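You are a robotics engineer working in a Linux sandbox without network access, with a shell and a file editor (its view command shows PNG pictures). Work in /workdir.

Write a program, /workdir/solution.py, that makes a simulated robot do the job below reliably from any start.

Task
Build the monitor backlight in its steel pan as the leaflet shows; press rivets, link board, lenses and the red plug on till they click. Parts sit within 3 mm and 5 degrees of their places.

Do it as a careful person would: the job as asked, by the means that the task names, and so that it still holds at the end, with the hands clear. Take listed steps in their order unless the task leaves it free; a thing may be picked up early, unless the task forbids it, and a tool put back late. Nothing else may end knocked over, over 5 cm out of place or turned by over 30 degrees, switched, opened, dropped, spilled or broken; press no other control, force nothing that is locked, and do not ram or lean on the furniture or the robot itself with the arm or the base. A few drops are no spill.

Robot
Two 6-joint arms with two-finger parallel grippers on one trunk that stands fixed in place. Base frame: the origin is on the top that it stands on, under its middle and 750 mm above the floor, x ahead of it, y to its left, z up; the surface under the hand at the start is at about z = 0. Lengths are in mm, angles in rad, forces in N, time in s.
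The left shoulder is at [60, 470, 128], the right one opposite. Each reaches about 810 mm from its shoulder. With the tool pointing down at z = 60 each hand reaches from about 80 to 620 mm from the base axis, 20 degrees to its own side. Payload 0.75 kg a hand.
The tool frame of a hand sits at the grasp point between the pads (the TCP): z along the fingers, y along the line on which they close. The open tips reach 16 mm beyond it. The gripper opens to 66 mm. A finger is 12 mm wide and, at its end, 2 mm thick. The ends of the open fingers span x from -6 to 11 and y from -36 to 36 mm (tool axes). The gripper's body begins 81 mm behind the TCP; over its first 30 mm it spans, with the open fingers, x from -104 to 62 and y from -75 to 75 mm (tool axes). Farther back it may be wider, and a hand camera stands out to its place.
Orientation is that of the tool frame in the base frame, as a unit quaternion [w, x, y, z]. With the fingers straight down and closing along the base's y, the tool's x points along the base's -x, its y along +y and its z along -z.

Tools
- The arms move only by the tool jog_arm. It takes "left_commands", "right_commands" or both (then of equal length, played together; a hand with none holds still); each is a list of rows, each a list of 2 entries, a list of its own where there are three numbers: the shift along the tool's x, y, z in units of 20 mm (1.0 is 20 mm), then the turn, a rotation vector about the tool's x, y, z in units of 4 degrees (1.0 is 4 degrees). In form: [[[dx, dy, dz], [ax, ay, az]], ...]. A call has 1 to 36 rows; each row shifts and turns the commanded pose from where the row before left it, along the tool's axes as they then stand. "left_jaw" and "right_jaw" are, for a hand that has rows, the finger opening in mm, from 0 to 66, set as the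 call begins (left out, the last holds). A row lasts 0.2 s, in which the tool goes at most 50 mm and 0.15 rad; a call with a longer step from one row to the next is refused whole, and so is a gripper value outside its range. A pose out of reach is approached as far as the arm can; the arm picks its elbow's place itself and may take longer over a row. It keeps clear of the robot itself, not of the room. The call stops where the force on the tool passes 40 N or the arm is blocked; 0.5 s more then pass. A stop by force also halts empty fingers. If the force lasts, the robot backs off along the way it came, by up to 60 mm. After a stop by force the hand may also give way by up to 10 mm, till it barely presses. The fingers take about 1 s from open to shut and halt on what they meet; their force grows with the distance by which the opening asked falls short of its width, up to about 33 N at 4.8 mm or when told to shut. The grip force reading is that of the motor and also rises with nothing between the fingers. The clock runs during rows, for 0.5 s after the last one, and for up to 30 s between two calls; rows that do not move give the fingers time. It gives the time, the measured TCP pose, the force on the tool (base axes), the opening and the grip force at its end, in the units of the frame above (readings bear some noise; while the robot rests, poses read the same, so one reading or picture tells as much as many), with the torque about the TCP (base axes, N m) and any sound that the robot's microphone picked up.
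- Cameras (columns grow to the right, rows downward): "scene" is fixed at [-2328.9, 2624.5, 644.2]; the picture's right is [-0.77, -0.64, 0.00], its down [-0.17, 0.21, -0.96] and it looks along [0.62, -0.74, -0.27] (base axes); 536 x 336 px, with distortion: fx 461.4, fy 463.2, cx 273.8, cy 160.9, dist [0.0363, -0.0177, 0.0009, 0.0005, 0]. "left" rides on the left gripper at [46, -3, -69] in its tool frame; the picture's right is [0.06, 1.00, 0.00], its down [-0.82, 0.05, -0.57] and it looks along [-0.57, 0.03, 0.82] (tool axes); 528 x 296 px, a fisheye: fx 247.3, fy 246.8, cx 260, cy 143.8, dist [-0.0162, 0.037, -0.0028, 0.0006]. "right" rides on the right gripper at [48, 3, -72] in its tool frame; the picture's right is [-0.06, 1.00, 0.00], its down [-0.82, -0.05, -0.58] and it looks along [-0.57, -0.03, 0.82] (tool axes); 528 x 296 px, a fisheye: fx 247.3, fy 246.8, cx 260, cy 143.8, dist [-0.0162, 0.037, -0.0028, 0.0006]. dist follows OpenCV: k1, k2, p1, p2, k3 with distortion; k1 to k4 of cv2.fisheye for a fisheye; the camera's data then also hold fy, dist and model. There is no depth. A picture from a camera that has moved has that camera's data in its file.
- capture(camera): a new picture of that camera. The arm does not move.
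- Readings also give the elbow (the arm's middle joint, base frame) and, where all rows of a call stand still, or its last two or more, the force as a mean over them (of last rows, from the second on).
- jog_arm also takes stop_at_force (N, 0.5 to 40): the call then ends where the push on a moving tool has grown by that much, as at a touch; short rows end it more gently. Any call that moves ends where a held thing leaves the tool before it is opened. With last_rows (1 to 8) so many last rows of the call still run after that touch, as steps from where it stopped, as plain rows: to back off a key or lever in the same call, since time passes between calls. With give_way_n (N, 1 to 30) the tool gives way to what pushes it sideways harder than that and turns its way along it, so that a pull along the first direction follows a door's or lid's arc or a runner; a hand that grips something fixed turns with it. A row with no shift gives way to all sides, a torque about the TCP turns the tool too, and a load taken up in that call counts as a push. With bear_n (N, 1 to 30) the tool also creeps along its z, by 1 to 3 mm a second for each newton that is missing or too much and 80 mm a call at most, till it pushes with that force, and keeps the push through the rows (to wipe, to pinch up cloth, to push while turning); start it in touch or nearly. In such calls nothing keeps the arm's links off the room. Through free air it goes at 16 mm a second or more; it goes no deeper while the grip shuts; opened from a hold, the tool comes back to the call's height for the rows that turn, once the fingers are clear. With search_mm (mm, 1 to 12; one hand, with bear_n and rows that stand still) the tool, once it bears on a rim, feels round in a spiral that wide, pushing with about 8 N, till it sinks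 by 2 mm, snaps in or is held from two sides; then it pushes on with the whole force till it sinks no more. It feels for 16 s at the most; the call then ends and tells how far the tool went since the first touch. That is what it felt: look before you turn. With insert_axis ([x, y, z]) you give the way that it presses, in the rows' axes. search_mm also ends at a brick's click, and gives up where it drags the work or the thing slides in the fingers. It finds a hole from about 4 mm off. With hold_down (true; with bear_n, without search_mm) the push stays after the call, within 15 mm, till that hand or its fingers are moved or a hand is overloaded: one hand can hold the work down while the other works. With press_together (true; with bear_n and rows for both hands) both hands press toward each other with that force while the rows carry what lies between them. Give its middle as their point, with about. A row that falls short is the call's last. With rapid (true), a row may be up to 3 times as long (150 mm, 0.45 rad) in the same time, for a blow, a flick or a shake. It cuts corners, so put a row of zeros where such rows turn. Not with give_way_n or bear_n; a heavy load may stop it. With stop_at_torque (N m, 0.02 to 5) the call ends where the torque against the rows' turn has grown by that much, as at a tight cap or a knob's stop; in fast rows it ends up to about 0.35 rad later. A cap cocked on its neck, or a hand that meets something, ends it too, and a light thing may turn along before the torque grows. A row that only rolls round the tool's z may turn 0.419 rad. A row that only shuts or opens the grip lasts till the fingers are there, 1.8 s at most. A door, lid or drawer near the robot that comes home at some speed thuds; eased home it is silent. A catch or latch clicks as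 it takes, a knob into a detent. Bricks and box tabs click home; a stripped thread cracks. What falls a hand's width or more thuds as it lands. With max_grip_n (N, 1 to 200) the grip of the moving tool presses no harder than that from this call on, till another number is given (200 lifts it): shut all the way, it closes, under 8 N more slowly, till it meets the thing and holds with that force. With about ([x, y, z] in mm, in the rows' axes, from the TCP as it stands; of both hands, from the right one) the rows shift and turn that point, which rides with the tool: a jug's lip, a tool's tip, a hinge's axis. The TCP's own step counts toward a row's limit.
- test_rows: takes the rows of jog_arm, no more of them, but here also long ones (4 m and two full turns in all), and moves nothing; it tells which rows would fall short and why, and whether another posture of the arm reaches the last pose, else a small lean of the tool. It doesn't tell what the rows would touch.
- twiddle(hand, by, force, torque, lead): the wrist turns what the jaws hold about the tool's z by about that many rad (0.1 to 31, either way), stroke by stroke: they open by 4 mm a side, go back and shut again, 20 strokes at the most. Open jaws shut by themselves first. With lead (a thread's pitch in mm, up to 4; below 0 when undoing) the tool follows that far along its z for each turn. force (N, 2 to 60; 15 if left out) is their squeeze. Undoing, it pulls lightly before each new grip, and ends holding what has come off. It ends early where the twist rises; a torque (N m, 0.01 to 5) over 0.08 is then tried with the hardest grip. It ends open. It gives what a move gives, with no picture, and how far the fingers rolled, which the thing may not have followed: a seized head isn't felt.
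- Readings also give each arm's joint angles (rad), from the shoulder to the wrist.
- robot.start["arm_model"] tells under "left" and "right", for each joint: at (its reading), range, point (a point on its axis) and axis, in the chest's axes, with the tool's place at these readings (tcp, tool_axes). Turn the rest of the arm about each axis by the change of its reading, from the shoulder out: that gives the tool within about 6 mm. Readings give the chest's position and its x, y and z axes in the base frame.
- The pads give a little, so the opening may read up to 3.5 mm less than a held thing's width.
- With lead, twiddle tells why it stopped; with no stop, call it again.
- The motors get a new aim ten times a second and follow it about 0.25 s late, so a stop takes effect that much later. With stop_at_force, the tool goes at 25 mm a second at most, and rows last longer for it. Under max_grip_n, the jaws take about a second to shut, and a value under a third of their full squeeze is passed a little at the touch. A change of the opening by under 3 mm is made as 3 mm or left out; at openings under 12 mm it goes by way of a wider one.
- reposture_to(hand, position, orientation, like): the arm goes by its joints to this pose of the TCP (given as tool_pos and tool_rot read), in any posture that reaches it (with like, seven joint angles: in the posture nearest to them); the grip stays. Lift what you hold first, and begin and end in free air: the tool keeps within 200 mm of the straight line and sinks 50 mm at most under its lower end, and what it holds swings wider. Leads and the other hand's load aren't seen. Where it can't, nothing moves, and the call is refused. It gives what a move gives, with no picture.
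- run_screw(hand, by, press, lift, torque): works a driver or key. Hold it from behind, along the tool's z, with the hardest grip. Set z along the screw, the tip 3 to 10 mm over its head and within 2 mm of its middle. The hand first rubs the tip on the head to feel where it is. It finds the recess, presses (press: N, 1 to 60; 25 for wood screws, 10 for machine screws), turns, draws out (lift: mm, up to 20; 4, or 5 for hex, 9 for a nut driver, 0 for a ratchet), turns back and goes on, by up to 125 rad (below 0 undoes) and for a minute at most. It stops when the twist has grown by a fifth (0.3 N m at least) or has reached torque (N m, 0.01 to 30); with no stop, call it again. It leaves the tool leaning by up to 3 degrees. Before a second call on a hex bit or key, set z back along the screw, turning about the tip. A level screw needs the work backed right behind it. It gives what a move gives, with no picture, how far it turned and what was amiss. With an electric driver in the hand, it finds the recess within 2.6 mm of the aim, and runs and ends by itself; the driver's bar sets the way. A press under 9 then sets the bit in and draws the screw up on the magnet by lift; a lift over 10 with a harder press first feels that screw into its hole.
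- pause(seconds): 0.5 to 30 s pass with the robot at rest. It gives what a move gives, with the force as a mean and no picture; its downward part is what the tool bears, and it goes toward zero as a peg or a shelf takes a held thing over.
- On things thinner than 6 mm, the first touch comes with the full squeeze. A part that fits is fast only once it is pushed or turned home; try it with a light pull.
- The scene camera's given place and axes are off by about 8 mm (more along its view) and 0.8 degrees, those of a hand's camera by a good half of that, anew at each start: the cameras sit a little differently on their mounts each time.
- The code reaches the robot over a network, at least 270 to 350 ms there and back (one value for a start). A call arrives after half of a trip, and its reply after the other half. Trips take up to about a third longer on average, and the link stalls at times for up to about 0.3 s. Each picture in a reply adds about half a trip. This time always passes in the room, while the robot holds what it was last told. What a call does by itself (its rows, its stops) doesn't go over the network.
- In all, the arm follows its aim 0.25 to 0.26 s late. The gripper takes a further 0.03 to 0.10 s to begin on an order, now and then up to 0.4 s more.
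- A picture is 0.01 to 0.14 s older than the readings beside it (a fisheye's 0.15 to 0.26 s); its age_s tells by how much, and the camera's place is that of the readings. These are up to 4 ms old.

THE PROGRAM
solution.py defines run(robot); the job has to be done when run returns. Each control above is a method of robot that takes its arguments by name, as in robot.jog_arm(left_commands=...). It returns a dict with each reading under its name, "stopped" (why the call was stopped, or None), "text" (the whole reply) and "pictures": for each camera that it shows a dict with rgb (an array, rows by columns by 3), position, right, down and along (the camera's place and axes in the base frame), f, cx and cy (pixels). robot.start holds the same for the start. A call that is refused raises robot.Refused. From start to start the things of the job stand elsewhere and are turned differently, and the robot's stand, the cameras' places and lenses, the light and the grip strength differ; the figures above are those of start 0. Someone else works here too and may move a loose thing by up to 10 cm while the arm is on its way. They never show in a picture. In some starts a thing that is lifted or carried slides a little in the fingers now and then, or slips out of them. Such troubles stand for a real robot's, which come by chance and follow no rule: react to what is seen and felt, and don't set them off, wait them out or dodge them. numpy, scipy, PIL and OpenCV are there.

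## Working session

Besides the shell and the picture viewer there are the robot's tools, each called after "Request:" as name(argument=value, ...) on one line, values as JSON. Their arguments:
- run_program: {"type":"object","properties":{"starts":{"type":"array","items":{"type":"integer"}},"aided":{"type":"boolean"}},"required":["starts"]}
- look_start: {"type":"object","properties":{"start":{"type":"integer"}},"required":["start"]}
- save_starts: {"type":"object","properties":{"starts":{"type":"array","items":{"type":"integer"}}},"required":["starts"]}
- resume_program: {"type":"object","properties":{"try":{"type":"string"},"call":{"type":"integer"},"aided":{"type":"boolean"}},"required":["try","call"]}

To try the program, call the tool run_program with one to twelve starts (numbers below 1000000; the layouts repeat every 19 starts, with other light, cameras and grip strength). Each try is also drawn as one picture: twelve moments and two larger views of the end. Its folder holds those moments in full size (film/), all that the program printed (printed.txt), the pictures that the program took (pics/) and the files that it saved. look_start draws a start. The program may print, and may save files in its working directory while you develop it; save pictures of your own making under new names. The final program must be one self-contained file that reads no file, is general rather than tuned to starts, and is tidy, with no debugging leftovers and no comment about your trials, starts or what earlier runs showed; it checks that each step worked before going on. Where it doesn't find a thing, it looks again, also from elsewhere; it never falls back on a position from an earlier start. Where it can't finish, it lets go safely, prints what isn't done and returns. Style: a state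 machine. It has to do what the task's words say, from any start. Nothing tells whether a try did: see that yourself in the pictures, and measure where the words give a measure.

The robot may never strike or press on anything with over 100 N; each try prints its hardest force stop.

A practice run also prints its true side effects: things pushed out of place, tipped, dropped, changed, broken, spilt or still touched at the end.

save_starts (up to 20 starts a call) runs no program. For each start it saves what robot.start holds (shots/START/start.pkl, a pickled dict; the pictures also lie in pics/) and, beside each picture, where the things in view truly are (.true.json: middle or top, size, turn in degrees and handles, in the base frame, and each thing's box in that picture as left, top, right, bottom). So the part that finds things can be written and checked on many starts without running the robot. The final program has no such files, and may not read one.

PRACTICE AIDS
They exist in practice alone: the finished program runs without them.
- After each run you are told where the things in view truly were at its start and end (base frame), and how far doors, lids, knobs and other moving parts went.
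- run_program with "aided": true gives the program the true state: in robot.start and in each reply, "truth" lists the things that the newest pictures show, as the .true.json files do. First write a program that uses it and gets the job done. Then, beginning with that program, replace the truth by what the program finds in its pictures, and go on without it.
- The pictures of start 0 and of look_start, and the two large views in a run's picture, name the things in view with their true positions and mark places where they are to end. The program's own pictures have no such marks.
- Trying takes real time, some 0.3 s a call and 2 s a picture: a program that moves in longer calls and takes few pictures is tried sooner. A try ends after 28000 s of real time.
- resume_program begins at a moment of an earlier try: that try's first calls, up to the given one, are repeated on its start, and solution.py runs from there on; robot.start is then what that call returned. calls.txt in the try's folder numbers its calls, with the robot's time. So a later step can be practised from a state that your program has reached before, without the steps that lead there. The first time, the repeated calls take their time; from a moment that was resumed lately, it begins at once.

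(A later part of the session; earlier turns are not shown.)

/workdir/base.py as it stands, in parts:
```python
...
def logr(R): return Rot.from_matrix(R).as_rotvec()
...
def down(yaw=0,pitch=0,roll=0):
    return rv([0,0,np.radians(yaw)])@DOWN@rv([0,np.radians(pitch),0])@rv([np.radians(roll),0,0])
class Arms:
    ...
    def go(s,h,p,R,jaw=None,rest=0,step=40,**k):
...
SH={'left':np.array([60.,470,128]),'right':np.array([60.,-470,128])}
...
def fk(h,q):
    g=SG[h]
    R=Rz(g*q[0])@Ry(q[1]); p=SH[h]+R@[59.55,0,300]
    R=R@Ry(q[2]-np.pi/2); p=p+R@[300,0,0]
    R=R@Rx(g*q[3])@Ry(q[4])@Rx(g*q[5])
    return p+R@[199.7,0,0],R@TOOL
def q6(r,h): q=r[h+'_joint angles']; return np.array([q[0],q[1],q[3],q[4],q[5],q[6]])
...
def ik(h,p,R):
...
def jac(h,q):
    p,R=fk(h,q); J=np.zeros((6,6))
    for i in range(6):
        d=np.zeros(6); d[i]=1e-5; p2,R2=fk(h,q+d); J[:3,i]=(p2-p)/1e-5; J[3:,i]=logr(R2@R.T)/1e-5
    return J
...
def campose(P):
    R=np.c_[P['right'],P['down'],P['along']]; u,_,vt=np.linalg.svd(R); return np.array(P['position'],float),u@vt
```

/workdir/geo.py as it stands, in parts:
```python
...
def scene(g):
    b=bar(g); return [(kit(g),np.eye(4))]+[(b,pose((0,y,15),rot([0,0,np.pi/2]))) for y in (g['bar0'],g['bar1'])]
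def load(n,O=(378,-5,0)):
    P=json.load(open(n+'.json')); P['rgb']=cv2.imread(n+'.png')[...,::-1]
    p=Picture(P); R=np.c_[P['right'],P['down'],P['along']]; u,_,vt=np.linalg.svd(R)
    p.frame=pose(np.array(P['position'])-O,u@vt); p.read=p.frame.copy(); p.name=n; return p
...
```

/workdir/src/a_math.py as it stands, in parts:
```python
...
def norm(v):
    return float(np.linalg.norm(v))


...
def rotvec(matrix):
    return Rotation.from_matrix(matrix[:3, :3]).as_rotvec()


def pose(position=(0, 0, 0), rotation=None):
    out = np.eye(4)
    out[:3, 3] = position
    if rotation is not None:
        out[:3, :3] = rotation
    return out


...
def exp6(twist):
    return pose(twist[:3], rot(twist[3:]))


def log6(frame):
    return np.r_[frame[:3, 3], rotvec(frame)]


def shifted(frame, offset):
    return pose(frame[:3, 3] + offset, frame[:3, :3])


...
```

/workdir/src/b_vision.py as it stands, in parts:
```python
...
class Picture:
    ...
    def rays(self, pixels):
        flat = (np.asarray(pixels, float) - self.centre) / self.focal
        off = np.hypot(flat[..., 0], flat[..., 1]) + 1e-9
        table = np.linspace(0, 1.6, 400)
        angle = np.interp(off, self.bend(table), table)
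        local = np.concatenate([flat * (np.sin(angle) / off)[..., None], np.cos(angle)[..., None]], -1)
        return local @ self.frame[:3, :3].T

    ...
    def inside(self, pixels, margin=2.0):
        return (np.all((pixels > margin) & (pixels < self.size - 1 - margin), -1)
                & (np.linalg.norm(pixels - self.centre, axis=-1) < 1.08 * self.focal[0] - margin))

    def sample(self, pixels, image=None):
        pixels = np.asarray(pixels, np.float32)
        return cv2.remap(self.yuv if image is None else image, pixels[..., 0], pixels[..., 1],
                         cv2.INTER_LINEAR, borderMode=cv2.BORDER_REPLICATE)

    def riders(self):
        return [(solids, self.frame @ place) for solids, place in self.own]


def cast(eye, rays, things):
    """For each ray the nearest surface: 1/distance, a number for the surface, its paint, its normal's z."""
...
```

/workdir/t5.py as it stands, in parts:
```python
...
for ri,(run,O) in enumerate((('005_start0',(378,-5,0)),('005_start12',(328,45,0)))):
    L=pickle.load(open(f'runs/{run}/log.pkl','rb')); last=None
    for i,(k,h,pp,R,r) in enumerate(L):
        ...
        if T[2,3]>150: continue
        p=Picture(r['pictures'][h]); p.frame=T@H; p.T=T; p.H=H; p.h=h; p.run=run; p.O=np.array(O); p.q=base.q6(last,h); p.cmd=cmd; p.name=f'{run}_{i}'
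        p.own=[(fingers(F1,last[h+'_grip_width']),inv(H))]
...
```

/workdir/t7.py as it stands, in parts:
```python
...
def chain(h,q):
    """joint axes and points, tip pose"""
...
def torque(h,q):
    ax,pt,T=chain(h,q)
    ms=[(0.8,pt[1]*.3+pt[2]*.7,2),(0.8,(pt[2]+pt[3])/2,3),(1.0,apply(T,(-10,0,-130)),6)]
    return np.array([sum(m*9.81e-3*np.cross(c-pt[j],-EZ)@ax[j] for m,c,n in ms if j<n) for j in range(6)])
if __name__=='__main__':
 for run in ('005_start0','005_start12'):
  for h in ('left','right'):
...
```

```bash
cd /workdir && cat > t8.py <<'E'
from t7 import *
for run in ('005_start0','005_start12'):
  L=pickle.load(open(f'runs/{run}/log.pkl','rb'))
  for h in ('left','right'):
    ps=[p for p in pics if p.run==run and p.h==h]
    A=[];b=[];loc=[]
    for p in ps:
        P=L[int(p.name.split('_')[-1])][4]['pictures'][h]; cp,cR=base.campose(P); Tr=shifted(p.T,p.O); loc.append(log6(inv(Tr)@pose(cp,cR))[:3])
        ax,pt,T=chain(h,p.q); E=shifted(p.frame@inv(p.H),p.O)
        J=np.r_[np.cross(ax,T[:3,3]-pt).T,ax.T]
        e=np.r_[E[:3,3]-Tr[:3,3],rotvec(E[:3,:3]@Tr[:3,:3].T)]
        lever=T[:3,3]-base.SH[h]
        B=np.block([[np.eye(3),np.cross(np.eye(3),lever).T],[np.zeros((3,3)),np.eye(3)]])
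        Hh=np.kron(np.eye(2),T[:3,:3]); t=torque(h,p.q)
        A.append(dict(j=J,B=B,H=Hh,c=J*t,s=J*np.tanh(t/0.05))); b.append(e); p.J=J
    W=np.array([1,1,1,250,250,250.]); use='jBH'
    M=np.vstack([np.hstack([a[k] for k in use])*W[:,None] for a in A]); y=np.hstack([e*W for e in b]); w=np.ones(len(y))
    sg=np.hstack([dict(j=[.04]*6,B=[3]*3+[.01]*3,H=[3]*3+[.005]*3,c=[.02]*6,s=[.01]*6)[k] for k in use])
    for it in range(20):
        x=np.linalg.solve(M.T@(M*w[:,None])/.1+np.diag(1/sg**2),M.T@(w*y)/.1); r=(y-M@x).reshape(-1,6); w=np.repeat(1/(1+np.sum(r*r,1)/1),6)
    print(run,h,np.linalg.norm(r,axis=1).round(1)); print('  loc dev',np.linalg.norm(loc-np.median(loc,0),axis=1).round(1))
    for k,v in zip(use,x.reshape(-1,6)): print('    ',k,v*(np.array([1,1,1,1/DEG,1/DEG,1/DEG]) if k in 'BH' else 1/DEG))
    if run=='005_start0' and h=='right':
        for p,ri in zip(ps,r): print(p.q,np.linalg.solve(p.J,ri/W)/DEG,torque(h,p.q)[3:5])
E
python3 t8.py
```

```text
005_start0 left [0.3 0.5 0.5 0.2 0.8 0.6 0.7 0.5 0.9 0.6 0.4 0.8 0.3 0.5 0.5 0.4 0.5 1.  0.6 0.6 0.5 0.5 0.7 0.5 0.3 0.6]
  loc dev [1.4 0.9 1.3 0.8 1.3 1.2 0.8 0.6 0.7 1.  0.7 1.5 0.7 1.5 1.4 1.1 1.5 1.3 0.6 0.8 0.8 0.9 0.8 1.3 0.9 1.3]
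     j [-0.17  0.04  0.05  0.54  0.25 -2.6 ]
     B [ 1.04  0.11 -0.58  0.08 -0.18  0.01]
     H [ 3.52  0.21 -0.84  0.18 -0.44  0.04]
005_start0 right [ 0.6  0.6  0.3  0.5 18.7  0.2  0.4  0.5  0.3  0.6  0.8  0.6  0.3  6.3  0.4  0.5  0.5  7.3  0.3  0.6  0.3  0.7  0.3  0.6  0.7  0.4]
  loc dev [0.9 0.9 1.7 1.1 0.7 2.1 1.9 1.8 0.7 1.6 0.8 0.5 1.2 0.5 1.5 0.7 0.3 0.7 1.3 1.4 1.3 1.6 0.8 0.9 2.  2. ]
     j [ 0.69 -0.2   0.14 -2.48 -0.51  4.81]
     B [-1.05  1.76 -0.07  0.01  0.18  0.04]
     H [ 3.38  0.45 -0.33  0.   -0.4   0.08]
[ 1.    0.51  1.22 -0.    1.42 -0.25] [-0.08  0.02 -0.03  0.08  0.06 -0.06] [-0.02  0.09]
[0.9  0.76 0.79 0.23 1.72 1.09] [ 0.    0.16 -0.27 -0.    0.14  0.13] [-0.1  -0.06]
[0.84 0.35 1.48 0.   1.33 1.31] [ 0.02 -0.01  0.02 -0.02  0.01  0.08] [0.09 0.01]
[ 0.57  0.41  1.58  0.72  0.86 -1.33] [-0.   -0.02  0.1   0.04 -0.14 -0.11] [-0.44  0.13]
[ 0.79  0.33  1.55  0.    1.27 -0.24] [-2.04 -0.77 -0.79  2.9   2.39 -4.45] [-0.02  0.09]
[0.89 0.55 1.2  0.19 1.35 1.78] [ 0.01  0.03 -0.03 -0.01  0.01 -0.02] [-0.06  0.01]
[0.79 0.53 1.21 0.   1.43 1.99] [ 0.02 -0.03  0.03  0.03  0.01  0.03] [ 0.09 -0.06]
[ 1.18  0.82  0.7  -0.3   1.74  1.93] [ 0.02  0.    0.04 -0.04  0.02 -0.03] [ 0.33 -0.13]
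[ 0.98  0.61  1.12 -0.    1.43  0.55] [-0.04 -0.05  0.11  0.03 -0.09 -0.03] [0.05 0.07]
[ 0.94  0.61  1.06  0.07  1.45 -1.17] [-0.   -0.18  0.25 -0.02 -0.16 -0.  ] [-0.15  0.06]
[ 0.81  0.67  0.97  0.01  1.51 -0.45] [ 0.05 -0.12  0.21 -0.12 -0.18 -0.02] [-0.05  0.09]
[ 0.94  0.22  1.78 -0.04  1.1   0.52] [-0.03  0.09 -0.09  0.    0.08 -0.11] [0.07 0.12]
[ 0.91  0.41  1.35 -0.    1.38  1.27] [-0.01  0.02 -0.05 -0.01 -0.    0.02] [0.09 0.03]
[0.75 0.5  1.27 0.04 1.48 0.38] [-0.56 -0.28 -0.11  0.95  0.53 -1.25] [-0. -0.]
[0.82 0.61 1.12 0.   1.41 1.52] [ 0.03 -0.06  0.14 -0.04 -0.14  0.05] [0.1 0. ]
[0.87 0.87 0.64 0.04 1.99 0.1 ] [ 0.01  0.19 -0.38  0.04  0.26  0.05] [-0.02 -0.2 ]
[ 0.81  0.32  1.52 -0.    1.32 -0.35] [-0.04  0.02 -0.01  0.08 -0.06 -0.05] [-0.03  0.08]
[ 0.77  0.19  1.78  0.02  1.11 -0.23] [-1.05  0.32 -0.06  1.48 -0.38 -2.46] [-0.03  0.14]
[0.82 0.19 1.81 0.   1.15 0.97] [-0.03 -0.01  0.02  0.05 -0.03 -0.01] [0.07 0.05]
[ 0.98  0.98  0.37 -0.07  1.85 -0.87] [-0.   -0.71  1.36  0.04 -0.73  0.11] [-0.02  0.01]
[ 0.85  0.61  1.16 -0.    1.39 -0.86] [ 0.01 -0.01 -0.02  0.03  0.03  0.04] [-0.07  0.05]
[ 0.59  0.27  1.75  0.52  1.05 -1.5 ] [ 0.03  0.11 -0.18 -0.07  0.15  0.01] [-0.4   0.02]
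[1.06 0.58 1.1  0.   1.46 0.74] [-0.01  0.03 -0.   -0.02 -0.03 -0.02] [0.06 0.07]
[ 0.92  0.69  0.95 -0.02  1.43  0.29] [ 0.    0.05 -0.11  0.02  0.11  0.12] [0.05 0.15]
[ 0.78  0.34  1.57  0.    1.25 -1.41] [ 0.06 -0.05 -0.03 -0.05  0.11 -0.  ] [-0.09  0.  ]
[ 1.07  0.33  1.68 -0.56  1.26 -1.23] [-0.01 -0.03  0.03 -0.02 -0.04 -0.08] [ 0.31 -0.12]
005_start12 left [ 0.6  0.4  0.4  0.7  0.6  0.4  0.8  1.5  0.2  0.3  0.5  0.3  0.3  0.9  0.3 16.9  0.3  0.4  0.6  1.   0.5  1.   0.7  0.6  0.3  1. ]
  loc dev [1.5 1.2 1.3 0.5 1.4 0.9 1.6 0.4 0.8 1.1 0.8 1.  0.7 0.9 0.9 0.9 1.  0.6 1.7 1.5 0.7 0.8 1.4 0.7 1.1 1.2]
     j [-0.03 -0.2   0.01  0.22 -0.82 -2.8 ]
     B [-2.51 -0.04 -0.04  0.06  0.1   0.  ]
     H [ 3.35  0.25 -0.07  0.09 -0.47  0.04]
005_start12 right [ 2.6  0.6  0.7  1.2  0.9  0.5  0.5  0.5 20.5  0.6  0.8  0.7  0.7  0.7  0.6  0.8  0.9  0.3  0.7  0.7  1.  29.8  0.4  0.4  0.3]
  loc dev [1.5 0.3 0.7 2.3 1.2 1.3 0.5 1.  0.6 1.4 0.2 0.8 1.3 0.1 0.8 1.9 1.1 2.1 0.6 0.6 0.4 1.5 0.7 0.8 0.4]
     j [ 0.66 -0.73 -0.83 -2.52 -2.29  0.69]
     B [-11.82   2.06  -1.63  -0.54   0.89   0.04]
     H [ 3.53  0.42 -0.53  0.03 -0.5   0.01]
```

```bash
cd /workdir
cat > t9.py <<'E'
from t7 import *
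import matplotlib
E
python3 -c "import matplotlib" ; cat > t9.py <<'E'
from t7 import *
L=pickle.load(open(f'runs/005_start0/log.pkl','rb'))
for h in ('left','right'):
    rows=[]; prev=None
    for k,hh,pp,R,r in L:
        if k!='jog' or hh!=h: continue
        qc=base.ik(h,pp,R); q=base.q6(r,h)
        if prev is not None:
            # direction over the last part of the path
            p0,R0=prev; qb=base.ik(h,pp+(p0-pp)*.15,R@rot(.15*rotvec(R.T@R0)))
            rows.append(np.r_[qc-q,qc-qb,torque(h,q),q])
        prev=(pp,R)
    a=np.array(rows)
    for j in range(6):
        m=np.abs(a[:,6+j])>0.012; s=np.sign(a[m,6+j]); A=np.c_[np.ones(m.sum()),s,a[m,12+j],s*np.abs(a[m,12+j])]
        if j in (0,5): A=A[:,:2]
        x=np.linalg.lstsq(A,a[m,j]*1000,rcond=None)[0]
        print(h,j,m.sum(),x,'res',(a[m,j]*1000-A@x).std().round(2),'pos',np.sort(a[m,j][s>0]*1000).round(0)[[0,1,-2,-1]],'neg',np.sort(a[m,j][s<0]*1000).round(0)[[0,1,-2,-1]])
print(L[60][4]['text'][:1500])
E
python3 t9.py
```

```text
left 0 24 [1.57 2.7 ] res 2.88 pos [-1. -0.  7.  9.] neg [-8. -5.  2.  4.]
left 1 24 [27.71 14.08 -4.22 -0.48] res 9.49 pos [-33. -32.  17.  18.] neg [-32. -21.   1.   7.]
left 2 26 [43.35  8.11 -8.84 -1.7 ] res 21.09 pos [-5. -0. 23. 28.] neg [-19. -17.  67.  69.]
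left 3 21 [-1.36  3.57 -6.52  1.28] res 4.85 pos [-3. -2.  9. 14.] neg [-19. -10.  -1.   0.]
left 4 27 [-6.75 -3.    9.24 21.83] res 11.6 pos [-45. -38.   6.  15.] neg [-12. -11.   0.   1.]
left 5 27 [0.52 7.24] res 4.07 pos [-2.  4. 13. 14.] neg [-14. -12.   0.   2.]
right 0 26 [1.23 3.84] res 2.34 pos [-1.  1.  7.  7.] neg [-8. -6. -0.  1.]
right 1 26 [16.86 13.79 -2.81 -0.38] res 7.39 pos [-35.  -1.  11.  12.] neg [-21. -20.  -4.  -2.]
right 2 29 [ 120.71 -107.93  -29.74   27.14] res 14.17 pos [-4.  1.  6.  8.] neg [-21. -17.   0.  68.]
right 3 18 [ -1.12   1.71 -17.28 -13.75] res 3.89 pos [-5. -3.  5.  6.] neg [-14.  -6.   1.   2.]
right 4 24 [-3.62 -4.42 43.38 56.24] res 8.58 pos [-43.  -7.   5.   6.] neg [-7. -6.  4.  4.]
right 5 32 [-0.77  4.65] res 2.64 pos [-4.  1.  8.  9.] neg [-9. -8. -2. -0.]
clock: 104.0
left_tool_pos: [331.1, 181.6, 103.4]
left_tool_rot: [-0.339, -0.088, 0.936, -0.033]
left_wrist_force: [6.3, -4.1, -0.7]
left_mean force: [5.63, -3.66, -1.34]
left_torque: [0.0, -0.09, -0.01]
left_grip_width: 65.9
left_gripper_force: 0.1
left_joint angles: [0.588, 0.501, 0.0, 1.433, 0.473, 1.728, 0.723]
left_elbow: [223.0, 361.1, 363.1]
right_tool_pos: [287.1, -299.7, 199.0]
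right_tool_rot: [-0.002, 0.002, 1.0, 0.002]
right_wrist_force: [0.2, 1.3, -0.2]
right_mean force: [0.64, 1.27, -0.3]
right_torque: [0.0, 0.03, -0.02]
right_grip_width: 65.9
right_gripper_force: 0.0
right_joint angles: [0.641, -0.241, 0.0, 1.929, 0.005, 1.456, 0.642]
right_elbow: [49.1, -478.1, 434.1]
left joints allow a turn about the tool's z of: [3.665, -2.269]
chest position: [0.0, 0.0, 128.0]
chest axes: [[1.0, 0.0, 0.0], [0.0, 1.0, 0.0], [0.0, 0.0, 1.0]]Traceback (most recent call last):
  File "<string>", line 1, in <module>
    import matplotlib
ModuleNotFoundError: No module named 'matplotlib'
```

```bash
cd /workdir && cat base.py > solution.py && cat >> solution.py <<'E'
def run(robot):
    A=Arms(robot); out=[]
    import builtins; 
    global print; print=lambda *a,**k:None
    A.go('right',[289,-300,200],down(0))
    h='left'
    def goq(qs,tag,rest=0):
        rows=[]
        for q in qs:
            p,R=fk(h,q); rows+=A.rows(h,p,R); A.cmd[h]=(p,R)
        r=robot.jog_arm(left_commands=rows+[[[0,0,0],[0,0,0]]]*rest); A.last=r
        out.append((tag,qs[-1],q6(r,h),r[h+'_tool_pos'],r[h+'_wrist_force'],r['clock'],r['stopped']))
    p,R=np.array([378,60,90.]),down(-45); A.go(h,p,R); q0=ik(h,p,R)
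    d=0
    for s in [1]*10+[-1]*20+[1]*10:
        d+=s*0.002; goq([q0+d],'stair')
    for i in range(3):
        goq([q0],'wait',3)
    rng=np.random.default_rng(0)
    for amp,tag in (([1,-.8,.6,-.45,.3,-.15],'d1'),([1,1,-.8,-.8,.6,.6,-.45,-.45,.3,.3,-.15,-.15],'d2'),([],'plain')):
        for i in range(8):
            q1=q0+rng.uniform(-.03,.03,6)
            goq([q1]+[q1+a*0.02 for a in amp]+[q1],tag,1)
    for sg in (1,-1):
        for i in range(8):
            q1=q0+rng.uniform(-.03,.03,6)
            goq([q1-sg*.025]*2+[q1-sg*a for a in (.018,.012,.007,.003,0)],'one%d'%sg,1)
    pickle.dump(out,open('out.pkl','wb'))
E
```

```text
(no output)
```

Request:
run_program(starts=[0])

```text
start 0: the program ran to its end; ended at 156 s after 85 calls; force stops 0; side effects: none; picture: runs/006_start0/film.png
truly, at the start (base frame, mm): white light bar middle [378.0, 180.0, 19.0], turned 0.0 degrees; white light bar middle [378.0, 245.0, 19.0], turned 0.0 degrees; round lens middle [474.0, 29.0, 12.0], turned 139.0 degrees; round lens middle [411.0, -237.0, 12.0], turned 120.0 degrees; round lens middle [395.0, -331.0, 9.0], turned 1.0 degrees; black push rivet middle [428.0, -146.0, 13.0], turned -64.0 degrees; round lens middle [518.0, -159.0, 12.0], turned 158.0 degrees; round lens middle [481.0, -331.0, 9.0], turned 111.0 degrees; round lens middle [544.0, -315.0, 9.0], turned 24.0 degrees; black push rivet middle [358.0, -255.0, 17.0], turned -90.0 degrees; green link board middle [296.0, -285.0, 15.0], turned 90.0 degrees; red power plug middle [430.0, 135.0, 13.0], turned -62.0 degrees; red power lead middle [438.0, 109.0, 29.0]; steel backlight pan middle [378.0, -5.0, 17.0], turned -90.0 degrees; black kit board middle [378.0, -5.0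, 8.0], turned -90.0 degrees; leaflet middle [646.0, -5.0, 133.0], turned -90.0 degrees
truly, at the end (base frame, mm): white light bar middle [378.0, 180.0, 19.0], turned 0.0 degrees; white light bar middle [378.0, 245.0, 19.0], turned 0.0 degrees; round lens middle [474.0, 29.0, 12.0], turned 139.0 degrees; round lens middle [411.0, -237.0, 12.0], turned 120.0 degrees; round lens middle [395.0, -331.0, 9.0], turned 1.0 degrees; black push rivet middle [428.0, -146.0, 13.0], turned -64.0 degrees; round lens middle [481.0, -331.0, 9.0], turned 111.0 degrees; round lens middle [544.0, -315.0, 9.0], turned 24.0 degrees; black push rivet middle [358.0, -255.0, 17.0], turned -90.0 degrees; green link board middle [296.0, -285.0, 15.0], turned 90.0 degrees; red power plug middle [430.0, 135.0, 13.0], turned -62.0 degrees; red power lead middle [438.0, 109.0, 29.0]; steel backlight pan middle [378.0, -5.0, 17.0], turned -90.0 degrees; black kit board middle [378.0, -5.0, 8.0], turned -90.0 degrees; leaflet middle [646.0, -5.0, 133.0], turned -90.0 degrees; spares box lid middle [361.0, 45.0, -218.0], turned to -0.0 degrees (shut 90.0, open 0.0)
truly, parts that move: spares box lid turns from 90 (shut) to 0 (open) degrees: -0 at the start, -0 to -0 on the way, -0 at the end
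```

```bash
cd /workdir && cat > t9.py <<'E'
import pickle,numpy as np
np.set_printoptions(suppress=True,linewidth=190,precision=1)
o=pickle.load(open('runs/006_start0/out.pkl','rb'))
st=[x for x in o if x[0] in('stair','wait')]
print('cmd',np.array([(x[1]-st[0][1])[0]*1000+2 for x in st]).round().astype(int))
for j in range(6): print(j,np.array([(x[1]-x[2])[j]*1000 for x in st]).round().astype(int))
for tag in ('d1','d2','plain','one1','one-1'):
    e=np.array([(x[1]-x[2])*1000 for x in o if x[0]==tag]); print(tag,e.mean(0),e.std(0))
print([x[5] for x in st[:5]],st[0][2],st[0][3])
E
python3 t9.py
```

```text
cmd [  2   4   6   8  10  12  14  16  18  20  18  16  14  12  10   8   6   4   2   0  -2  -4  -6  -8 -10 -12 -14 -16 -18 -20 -18 -16 -14 -12 -10  -8  -6  -4  -2   0   0   0   0]
0 [-3 -1  1  3  5  7  5  4  6  6  4  2  0 -2 -4 -6 -6 -3 -5 -7 -4 -4 -6 -5 -7 -7 -5 -4 -4 -6 -4 -2  0  2  4  6  6  5  7  5  5  5  5]
1 [  8   4   6   5   0   0   2   2  -1   1  -1  -3  -5  -7  -9 -11 -13 -15 -17 -17 -19 -21 -23 -25 -22 -24 -21 -23 -21 -20 -16 -14 -12  -8  -6  -4  -2   0   2   4   4   4   4]
2 [-4 -2  0  4  9  9  4  6  8  7  5  8  6  4  2  2  0  0  1 -1  1  4  2  0 -2 -2 -4  1 -1 -3 -1  1  3  3  1  3  2  4  2  4  3  3  3]
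3 [ 2  4  1  3  5  0  2  4 -1  1 -1 -3 -5  2  0 -2 -4 -6  0  0  0 -2 -4 -5  2  0 -2 -4 -6 -1  1  3  0  0  2 -1  1  3  0  2  2  2  2]
4 [  5  -3  -3  -3  -6  -7   2  -5  -8  -1  -8 -14  -9  -6  -4 -10 -10  -1  -7  -7  -7  -9  -8  -8  -5  -7  -2 -11  -6  -8  -1  -4  -2  -5   0  -1  -4  -1   1   0   0   0   0]
5 [ -8  -6  -4  -2   0   2   4   4   4   6   4   2   0  -2  -4  -6  -8  -4  -5  -7  -5  -7  -7  -8 -10 -10  -3  -3  -4  -6  -4  -2   0   2   4   6   7   7   7   6   6   6   6]
d1 [ 3.1 -8.1  0.5  1.5 -1.8  0.8] [1.1 2.4 4.3 1.3 5.  1.4]
d2 [ 0.6 -4.5 -3.7  0.8  0.5  1. ] [1.5 2.3 5.2 2.3 5.6 1.7]
plain [ 1.  -9.7  0.1  0.5 -1.4 -1.1] [2.9 7.4 6.7 2.2 4.  6.7]
one1 [ 6.2  7.9  4.9  3.1 -0.3  6.3] [1.  2.5 3.9 1.5 2.8 2.1]
one-1 [ -4.  -18.3  -6.8  -1.7  -2.8  -5.3] [1.4 0.8 2.1 2.  2.7 0.7]
[4.5, 5.6, 6.7, 7.7, 8.8] [0.9 0.6 1.1 0.  1.4 0.1] [375.6, 59.0, 90.9]
```

```bash
cd /workdir && cat > t9.py <<'E'
import pickle,numpy as np,base
np.set_printoptions(suppress=True,linewidth=250,precision=1)
o=pickle.load(open('runs/006_start0/out.pkl','rb'))
def err(x):
    p,R=base.fk('left',x[1]); p2,R2=base.fk('left',x[2]); return np.r_[np.array(x[3])-p,base.logr(R2@R.T)*1000]
st=[x for x in o if x[0] in('stair','wait')]
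for j in range(6): print(j,' '.join('%5.1f'%((x[2][j]-st[0][2][j])*1000) for x in st))
for j in range(6): print(j,' '.join('%5.1f'%(err(x)[j]) for x in st))
for j in range(3): print('p',' '.join('%5.1f'%(x[3][j]-st[0][3][j]) for x in st))
for tag in ('d1','d2','plain','one1','one-1'):
    e=np.array([err(x) for x in o if x[0]==tag]); print(tag,e.mean(0),e.std(0))
print(base.jac('left',st[0][1])[:3])
E
python3 t9.py
```

```text
0   0.0   0.0   0.0   0.0   0.0   0.0   4.0   7.0   7.0   9.0   9.0   9.0   9.0   9.0   9.0   9.0   7.0   2.0   2.0   2.0  -3.0  -5.0  -5.0  -8.0  -8.0 -10.0 -14.0 -17.0 -19.0 -19.0 -19.0 -19.0 -19.0 -19.0 -19.0 -19.0 -17.0 -14.0 -14.0 -10.0 -10.0 -10.0 -10.0
1   0.0   6.0   6.0   9.0  16.0  18.0  18.0  20.0  25.0  25.0  25.0  25.0  25.0  25.0  25.0  25.0  25.0  25.0  25.0  23.0  23.0  23.0  23.0  23.0  18.0  18.0  13.0  13.0   9.0   6.0   4.0   4.0   4.0   2.0   2.0   2.0   2.0   2.0   2.0   2.0   2.0   2.0   2.0
2   0.0   0.0   0.0  -2.0  -5.0  -3.0   4.0   4.0   4.0   7.0   7.0   2.0   2.0   2.0   2.0   0.0   0.0  -2.0  -5.0  -5.0  -9.0 -14.0 -14.0 -14.0 -14.0 -16.0 -16.0 -23.0 -23.0 -23.0 -23.0 -23.0 -23.0 -21.0 -17.0 -17.0 -14.0 -14.0 -10.0 -10.0  -9.0  -9.0  -9.0
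3   0.0   0.0   5.0   5.0   5.0  12.0  12.0  12.0  19.0  19.0  19.0  19.0  19.0  10.0  10.0  10.0  10.0  10.0   2.0   0.0  -2.0  -2.0  -2.0  -3.0 -12.0 -12.0 -12.0 -12.0 -12.0 -19.0 -19.0 -19.0 -14.0 -12.0 -12.0  -7.0  -7.0  -7.0  -2.0  -2.0  -2.0  -2.0  -2.0
4   0.0  10.0  12.0  14.0  19.0  22.0  15.0  24.0  29.0  24.0  29.0  33.0  26.0  21.0  17.0  21.0  19.0   8.0  12.0  10.0   8.0   8.0   5.0   3.0  -2.0  -2.0  -9.0  -2.0  -9.0  -9.0 -14.0  -9.0  -9.0  -4.0  -7.0  -4.0   1.0   0.0   0.0   3.0   3.0   3.0   3.0
5   0.0   0.0   0.0   0.0   0.0   0.0   0.0   2.0   4.0   4.0   4.0   4.0   4.0   4.0   4.0   4.0   4.0  -2.0  -3.0  -3.0  -7.0  -7.0  -9.0 -10.0 -10.0 -12.0 -21.0 -23.0 -24.0 -24.0 -24.0 -24.0 -24.0 -24.0 -24.0 -24.0 -23.0 -21.0 -19.0 -16.0 -16.0 -16.0 -16.0
0  -0.7  -0.0   0.4   1.9   3.5   3.3   3.1   2.9   2.5   4.1   1.4   0.2  -0.8  -0.6  -2.0  -3.8  -4.7  -2.9  -3.0  -3.8  -3.0  -3.0  -4.4  -4.0  -3.2  -4.0  -4.0  -4.4  -4.0  -4.3  -2.1  -0.7  -0.1   0.7   2.3   2.5   2.4   3.4   3.6   3.1   2.8   2.6   2.5
1  -0.9   0.7   0.5   0.9   1.2   0.9   0.3   1.0   1.2   0.3   1.2   1.0  -0.3  -0.3  -0.7  -0.5  -0.7  -1.2  -0.2  -0.4  -0.0  -0.4  -1.2  -0.2  -0.5   0.1  -0.7   0.2  -0.7  -0.2  -0.7   0.5  -0.0   0.9   1.5   1.6   2.1   1.4   1.6   0.9   0.9   1.0   1.3
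2   2.5   2.0   3.5   3.0   2.3   3.1   2.3   3.2   1.8   2.6   1.3   0.6  -0.7  -2.5  -4.0  -5.1  -6.3  -7.5  -8.2  -9.4  -9.9 -10.3 -11.3 -12.7 -11.7 -13.0 -12.3 -12.1 -11.3 -11.4  -8.7  -7.1  -5.1  -3.5  -3.3  -1.6  -0.8   0.8   1.6   3.0   2.7   2.5   2.2
3  -6.4   2.8  -2.2  -3.4   0.1  -2.1  -5.8  -0.7  -0.5  -5.8   1.9   4.8   3.0   8.0   8.4  13.6  15.6   8.7  17.8  19.4  19.3  18.8  19.9  22.4  23.4  25.2  19.4  22.8  17.5  22.8  14.0  14.6   8.1   7.4   4.8   0.6   3.4  -0.9  -4.4  -5.5  -4.8  -4.8  -4.8
4  -7.4  -2.9  -3.0  -6.4  -6.1  -1.5  -6.7  -5.2   1.2  -5.1   3.0   7.5   8.4   3.4   6.2  12.6  16.6  14.0  13.6  14.8  14.9  17.1  20.6  23.9  16.1  20.2  18.0  23.4  21.9  19.9  10.2   8.0   6.5   5.8   1.1   1.6   1.3  -4.6  -3.5  -6.9  -6.2  -6.2  -6.2
5   5.1   4.7   5.2   4.9   4.5   5.3   1.1  -0.4   2.5   0.2   0.5   0.7   1.2  -0.0   0.4   0.7   3.0   2.4   0.4   0.4   1.4   3.7   2.1   4.2   3.1   3.5  -1.3   0.1   1.3   0.7   0.3   0.1   0.4   0.5   0.1   0.5  -0.7  -2.0   0.4  -0.9  -0.9  -0.9  -0.9
p   0.0  -1.1  -2.4  -2.6  -2.8  -4.7  -6.6  -8.6 -10.7 -10.9 -11.8 -11.3 -10.5  -8.6  -8.3  -8.3  -7.5  -4.0  -2.3  -1.4   1.1   2.8   3.2   5.3   7.8   8.7  10.4  11.7  13.8  15.2  15.7  15.4  14.3  13.4  13.3  11.8  10.0   9.2   7.7   5.5   5.2   5.0   4.9
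p   0.0   1.5   1.2   1.5   1.8   1.4   0.8   1.4   1.6   0.7   1.6   1.4   0.2   0.2  -0.1   0.1   0.0  -0.4   0.7   0.6   1.1   0.8   0.2   1.3   1.2   1.9   1.3   2.4   1.7   2.4   1.7   2.7   2.0   2.7   3.2   3.1   3.5   2.6   2.7   1.9   1.9   2.0   2.3
p   0.0  -2.1  -2.3  -4.4  -6.7  -7.4  -9.8 -10.5 -13.4 -14.2 -13.9 -13.1 -12.8 -13.0 -13.0 -12.5 -12.1 -11.6 -10.7 -10.3  -9.2  -7.9  -7.3  -7.0  -4.4  -4.0  -1.6   0.3   2.8   4.4   5.4   5.3   5.6   5.5   4.0   4.1   3.2   3.2   2.3   2.1   1.8   1.6   1.3
d1 [ 1.2  1.4 -3.7  8.4  4.6  2.1] [0.5 0.9 1.6 2.9 2.4 1.1]
d2 [-0.3  1.1 -3.3  6.5  4.1 -0.5] [0.8 1.1 1.4 3.8 3.1 1.2]
plain [ 0.1  0.8 -4.8  9.1  6.2  1.9] [1.8 1.4 4.8 7.7 6.5 8. ]
one1 [  4.    1.    5.6  -8.1 -10.2  -0.5] [0.6 0.4 0.6 2.3 2.  1.6]
one-1 [ -3.9   0.9 -11.5  21.1  18.3   1.6] [0.5 0.5 0.4 2.5 1.3 1.4]
[[-410.1  -24.2 -152.1 -156.  -122.1    0. ]
 [-316.3   31.4  196.9 -120.6  158.     0. ]
 [   0.  -517.9 -294.8    0.4    1.2    0. ]]
```

```bash
cd /workdir && cat > t9.py <<'E'
from t7 import *
for run,h in (('005_start0','left'),('005_start0','right'),('005_start12','left')):
    L=pickle.load(open(f'runs/{run}/log.pkl','rb'))
    ps=[p for p in pics if p.run==run and p.h==h and p.support>0.645]
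    cams=[pose(*base.campose(L[int(p.name.split('_')[-1])][4]['pictures'][h])) for p in ps]
    loc=np.array([log6(inv(shifted(p.T,p.O))@c) for p,c in zip(ps,cams)]); M0=exp6(np.median(loc,0))
    print('loc',loc.mean(0),loc.std(0)*[1,1,1,1000,1000,1000])
    d=np.array([log6(inv(chain(h,p.q)[2])@shifted(p.T,p.O)) for p in ps]); print('fk-read',d.mean(0)*[1,1,1,1000,1000,1000],d.std(0)*[1,1,1,1000,1000,1000])
    for src in 'abc':
        A=[];b=[]
        for p,c in zip(ps,cams):
            ax,pt,T=chain(h,p.q); Tr=dict(a=shifted(p.T,p.O),b=T,c=c@inv(M0))[src]; E=shifted(p.frame@inv(p.H),p.O)
            J=np.r_[np.cross(ax,T[:3,3]-pt).T,ax.T]; e=np.r_[E[:3,3]-Tr[:3,3],rotvec(E[:3,:3]@Tr[:3,:3].T)]
            lever=T[:3,3]-base.SH[h]; B=np.block([[np.eye(3),np.cross(np.eye(3),lever).T],[np.zeros((3,3)),np.eye(3)]])
            A.append(np.c_[J,B,np.kron(np.eye(2),T[:3,:3])]); b.append(e)
        W=np.array([1,1,1,150,150,150.]); M=np.vstack([a*W[:,None] for a in A]); y=np.hstack([e*W for e in b])
        sg=np.r_[[.04]*6,[3]*3,[.01]*3,[3]*3,[.005]*3]
        x=np.linalg.solve(M.T@M/.04+np.diag(1/sg**2),M.T@y/.04); r=(y-M@x).reshape(-1,6)/W*[1,1,1,1000,1000,1000]
        print(run,h,src,r.std(0))
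E
python3 t9.py
```

```text
loc [ 45.6   -3.33 -84.69  -0.49  -0.46   1.46] [0.85 0.55 0.27 1.16 1.31 1.02]
fk-read [-0.05  0.03 -0.02  0.06 -0.46 -1.38] [0.28 0.26 0.38 1.2  1.41 0.91]
005_start0 left a [0.16 0.16 0.17 1.05 1.27 0.97]
005_start0 left b [0.32 0.18 0.37 1.4  1.06 0.91]
005_start0 left c [0.16 0.13 0.16 0.9  0.87 0.62]
loc [ 47.48   3.62 -87.38  -0.47  -0.5    1.57] [1.12 0.64 0.34 1.22 0.99 0.79]
fk-read [-0.06 -0.03  0.05 -0.05 -0.55  1.33] [0.27 0.27 0.36 1.15 0.98 1.05]
005_start0 right a [0.18 0.18 0.19 0.8  0.92 1.02]
005_start0 right b [0.29 0.26 0.35 1.17 1.1  1.03]
005_start0 right c [0.17 0.17 0.19 0.67 0.84 0.69]
loc [ 47.03  -2.46 -87.6   -0.49  -0.46   1.46] [0.63 0.79 0.28 0.96 1.37 1.11]
fk-read [-0.07  0.03 -0.07 -0.18 -0.94 -1.17] [0.28 0.24 0.32 0.99 1.22 1.04]
005_start12 left a [0.19 0.16 0.28 1.52 1.12 1.06]
005_start12 left b [0.25 0.28 0.35 1.48 0.98 1.11]
005_start12 left c [0.18 0.13 0.22 0.97 0.65 0.67]
```

```bash
cd /workdir
cat > t9.py <<'E'
from t7 import *
S=scene(g)
uv=np.stack(np.meshgrid(np.arange(10,528,8),np.arange(6,296,8)),-1).reshape(-1,2).astype(float)
for run in ('005_start0','005_start12'):
  for h in ('left','right'):
    out={}
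    for p in [p for p in pics if p.run==run and p.h==h and p.support>.65]:
        u=uv[p.inside(uv)]; near,lab,paint,up=cast(p.frame[:3,3],p.rays(u),S+p.riders()); c=p.sample(u[None],p.rgb)[0]
        pt=p.frame[:3,3]+p.rays(u)/np.maximum(near,1e-6)[:,None]
        for k in ('board','table','cream','steel','white','pink','finger'):
            m=(paint==PAINT_NAMES.index(k))&((up>.9)|(k=='finger'))&(pt[:,0]>-160)&(pt[:,0]<170)&(abs(pt[:,1])<400)
            if m.sum()>3: out.setdefault(k,[]).append(np.median(c[m],0))
    print(run,h,' '.join(f"{k} {np.mean(v,0).round().astype(int)}±{np.std(v,0)[1]:.0f}" for k,v in out.items()))
E
python3 t9.py; python3 - <<'E'
import cv2,numpy as np,glob
ims=[cv2.resize(cv2.imread(f'/workdir/shots/{s}/pics/000_right.png'),None,fx=.68,fy=.68,interpolation=cv2.INTER_AREA) for s in range(19)]
ims.append(ims[0]*0)
cv2.imwrite('/workdir/v/a.png',np.vstack([np.hstack(ims[i:i+4]) for i in range(0,20,4)]))
E
```

```text
005_start0 left board [57 52 52]±3 table [163 145 132]±15 cream [194 173 154]±13 steel [138 132 130]±11 white [210 187 169]±21 pink [143 102  99]±38 finger [30 25 20]±2
005_start0 right board [56 55 58]±5 table [154 148 143]±26 cream [188 177 164]±14 steel [130 129 129]±10 white [187 180 174]±23 finger [28 26 22]±3 pink [149 112 114]±37
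005_start12 left board [60 55 56]±6 table [169 155 144]±17 cream [203 182 161]±19 steel [146 140 138]±16 white [220 201 185]±21 pink [159 115 114]±34 finger [31 26 21]±3
005_start12 right board [55 53 53]±6 cream [202 187 170]±30 steel [137 134 132]±14 white [205 194 184]±23 finger [31 26 22]±5 table [166 153 141]±15 pink [126  91  90]±26
```

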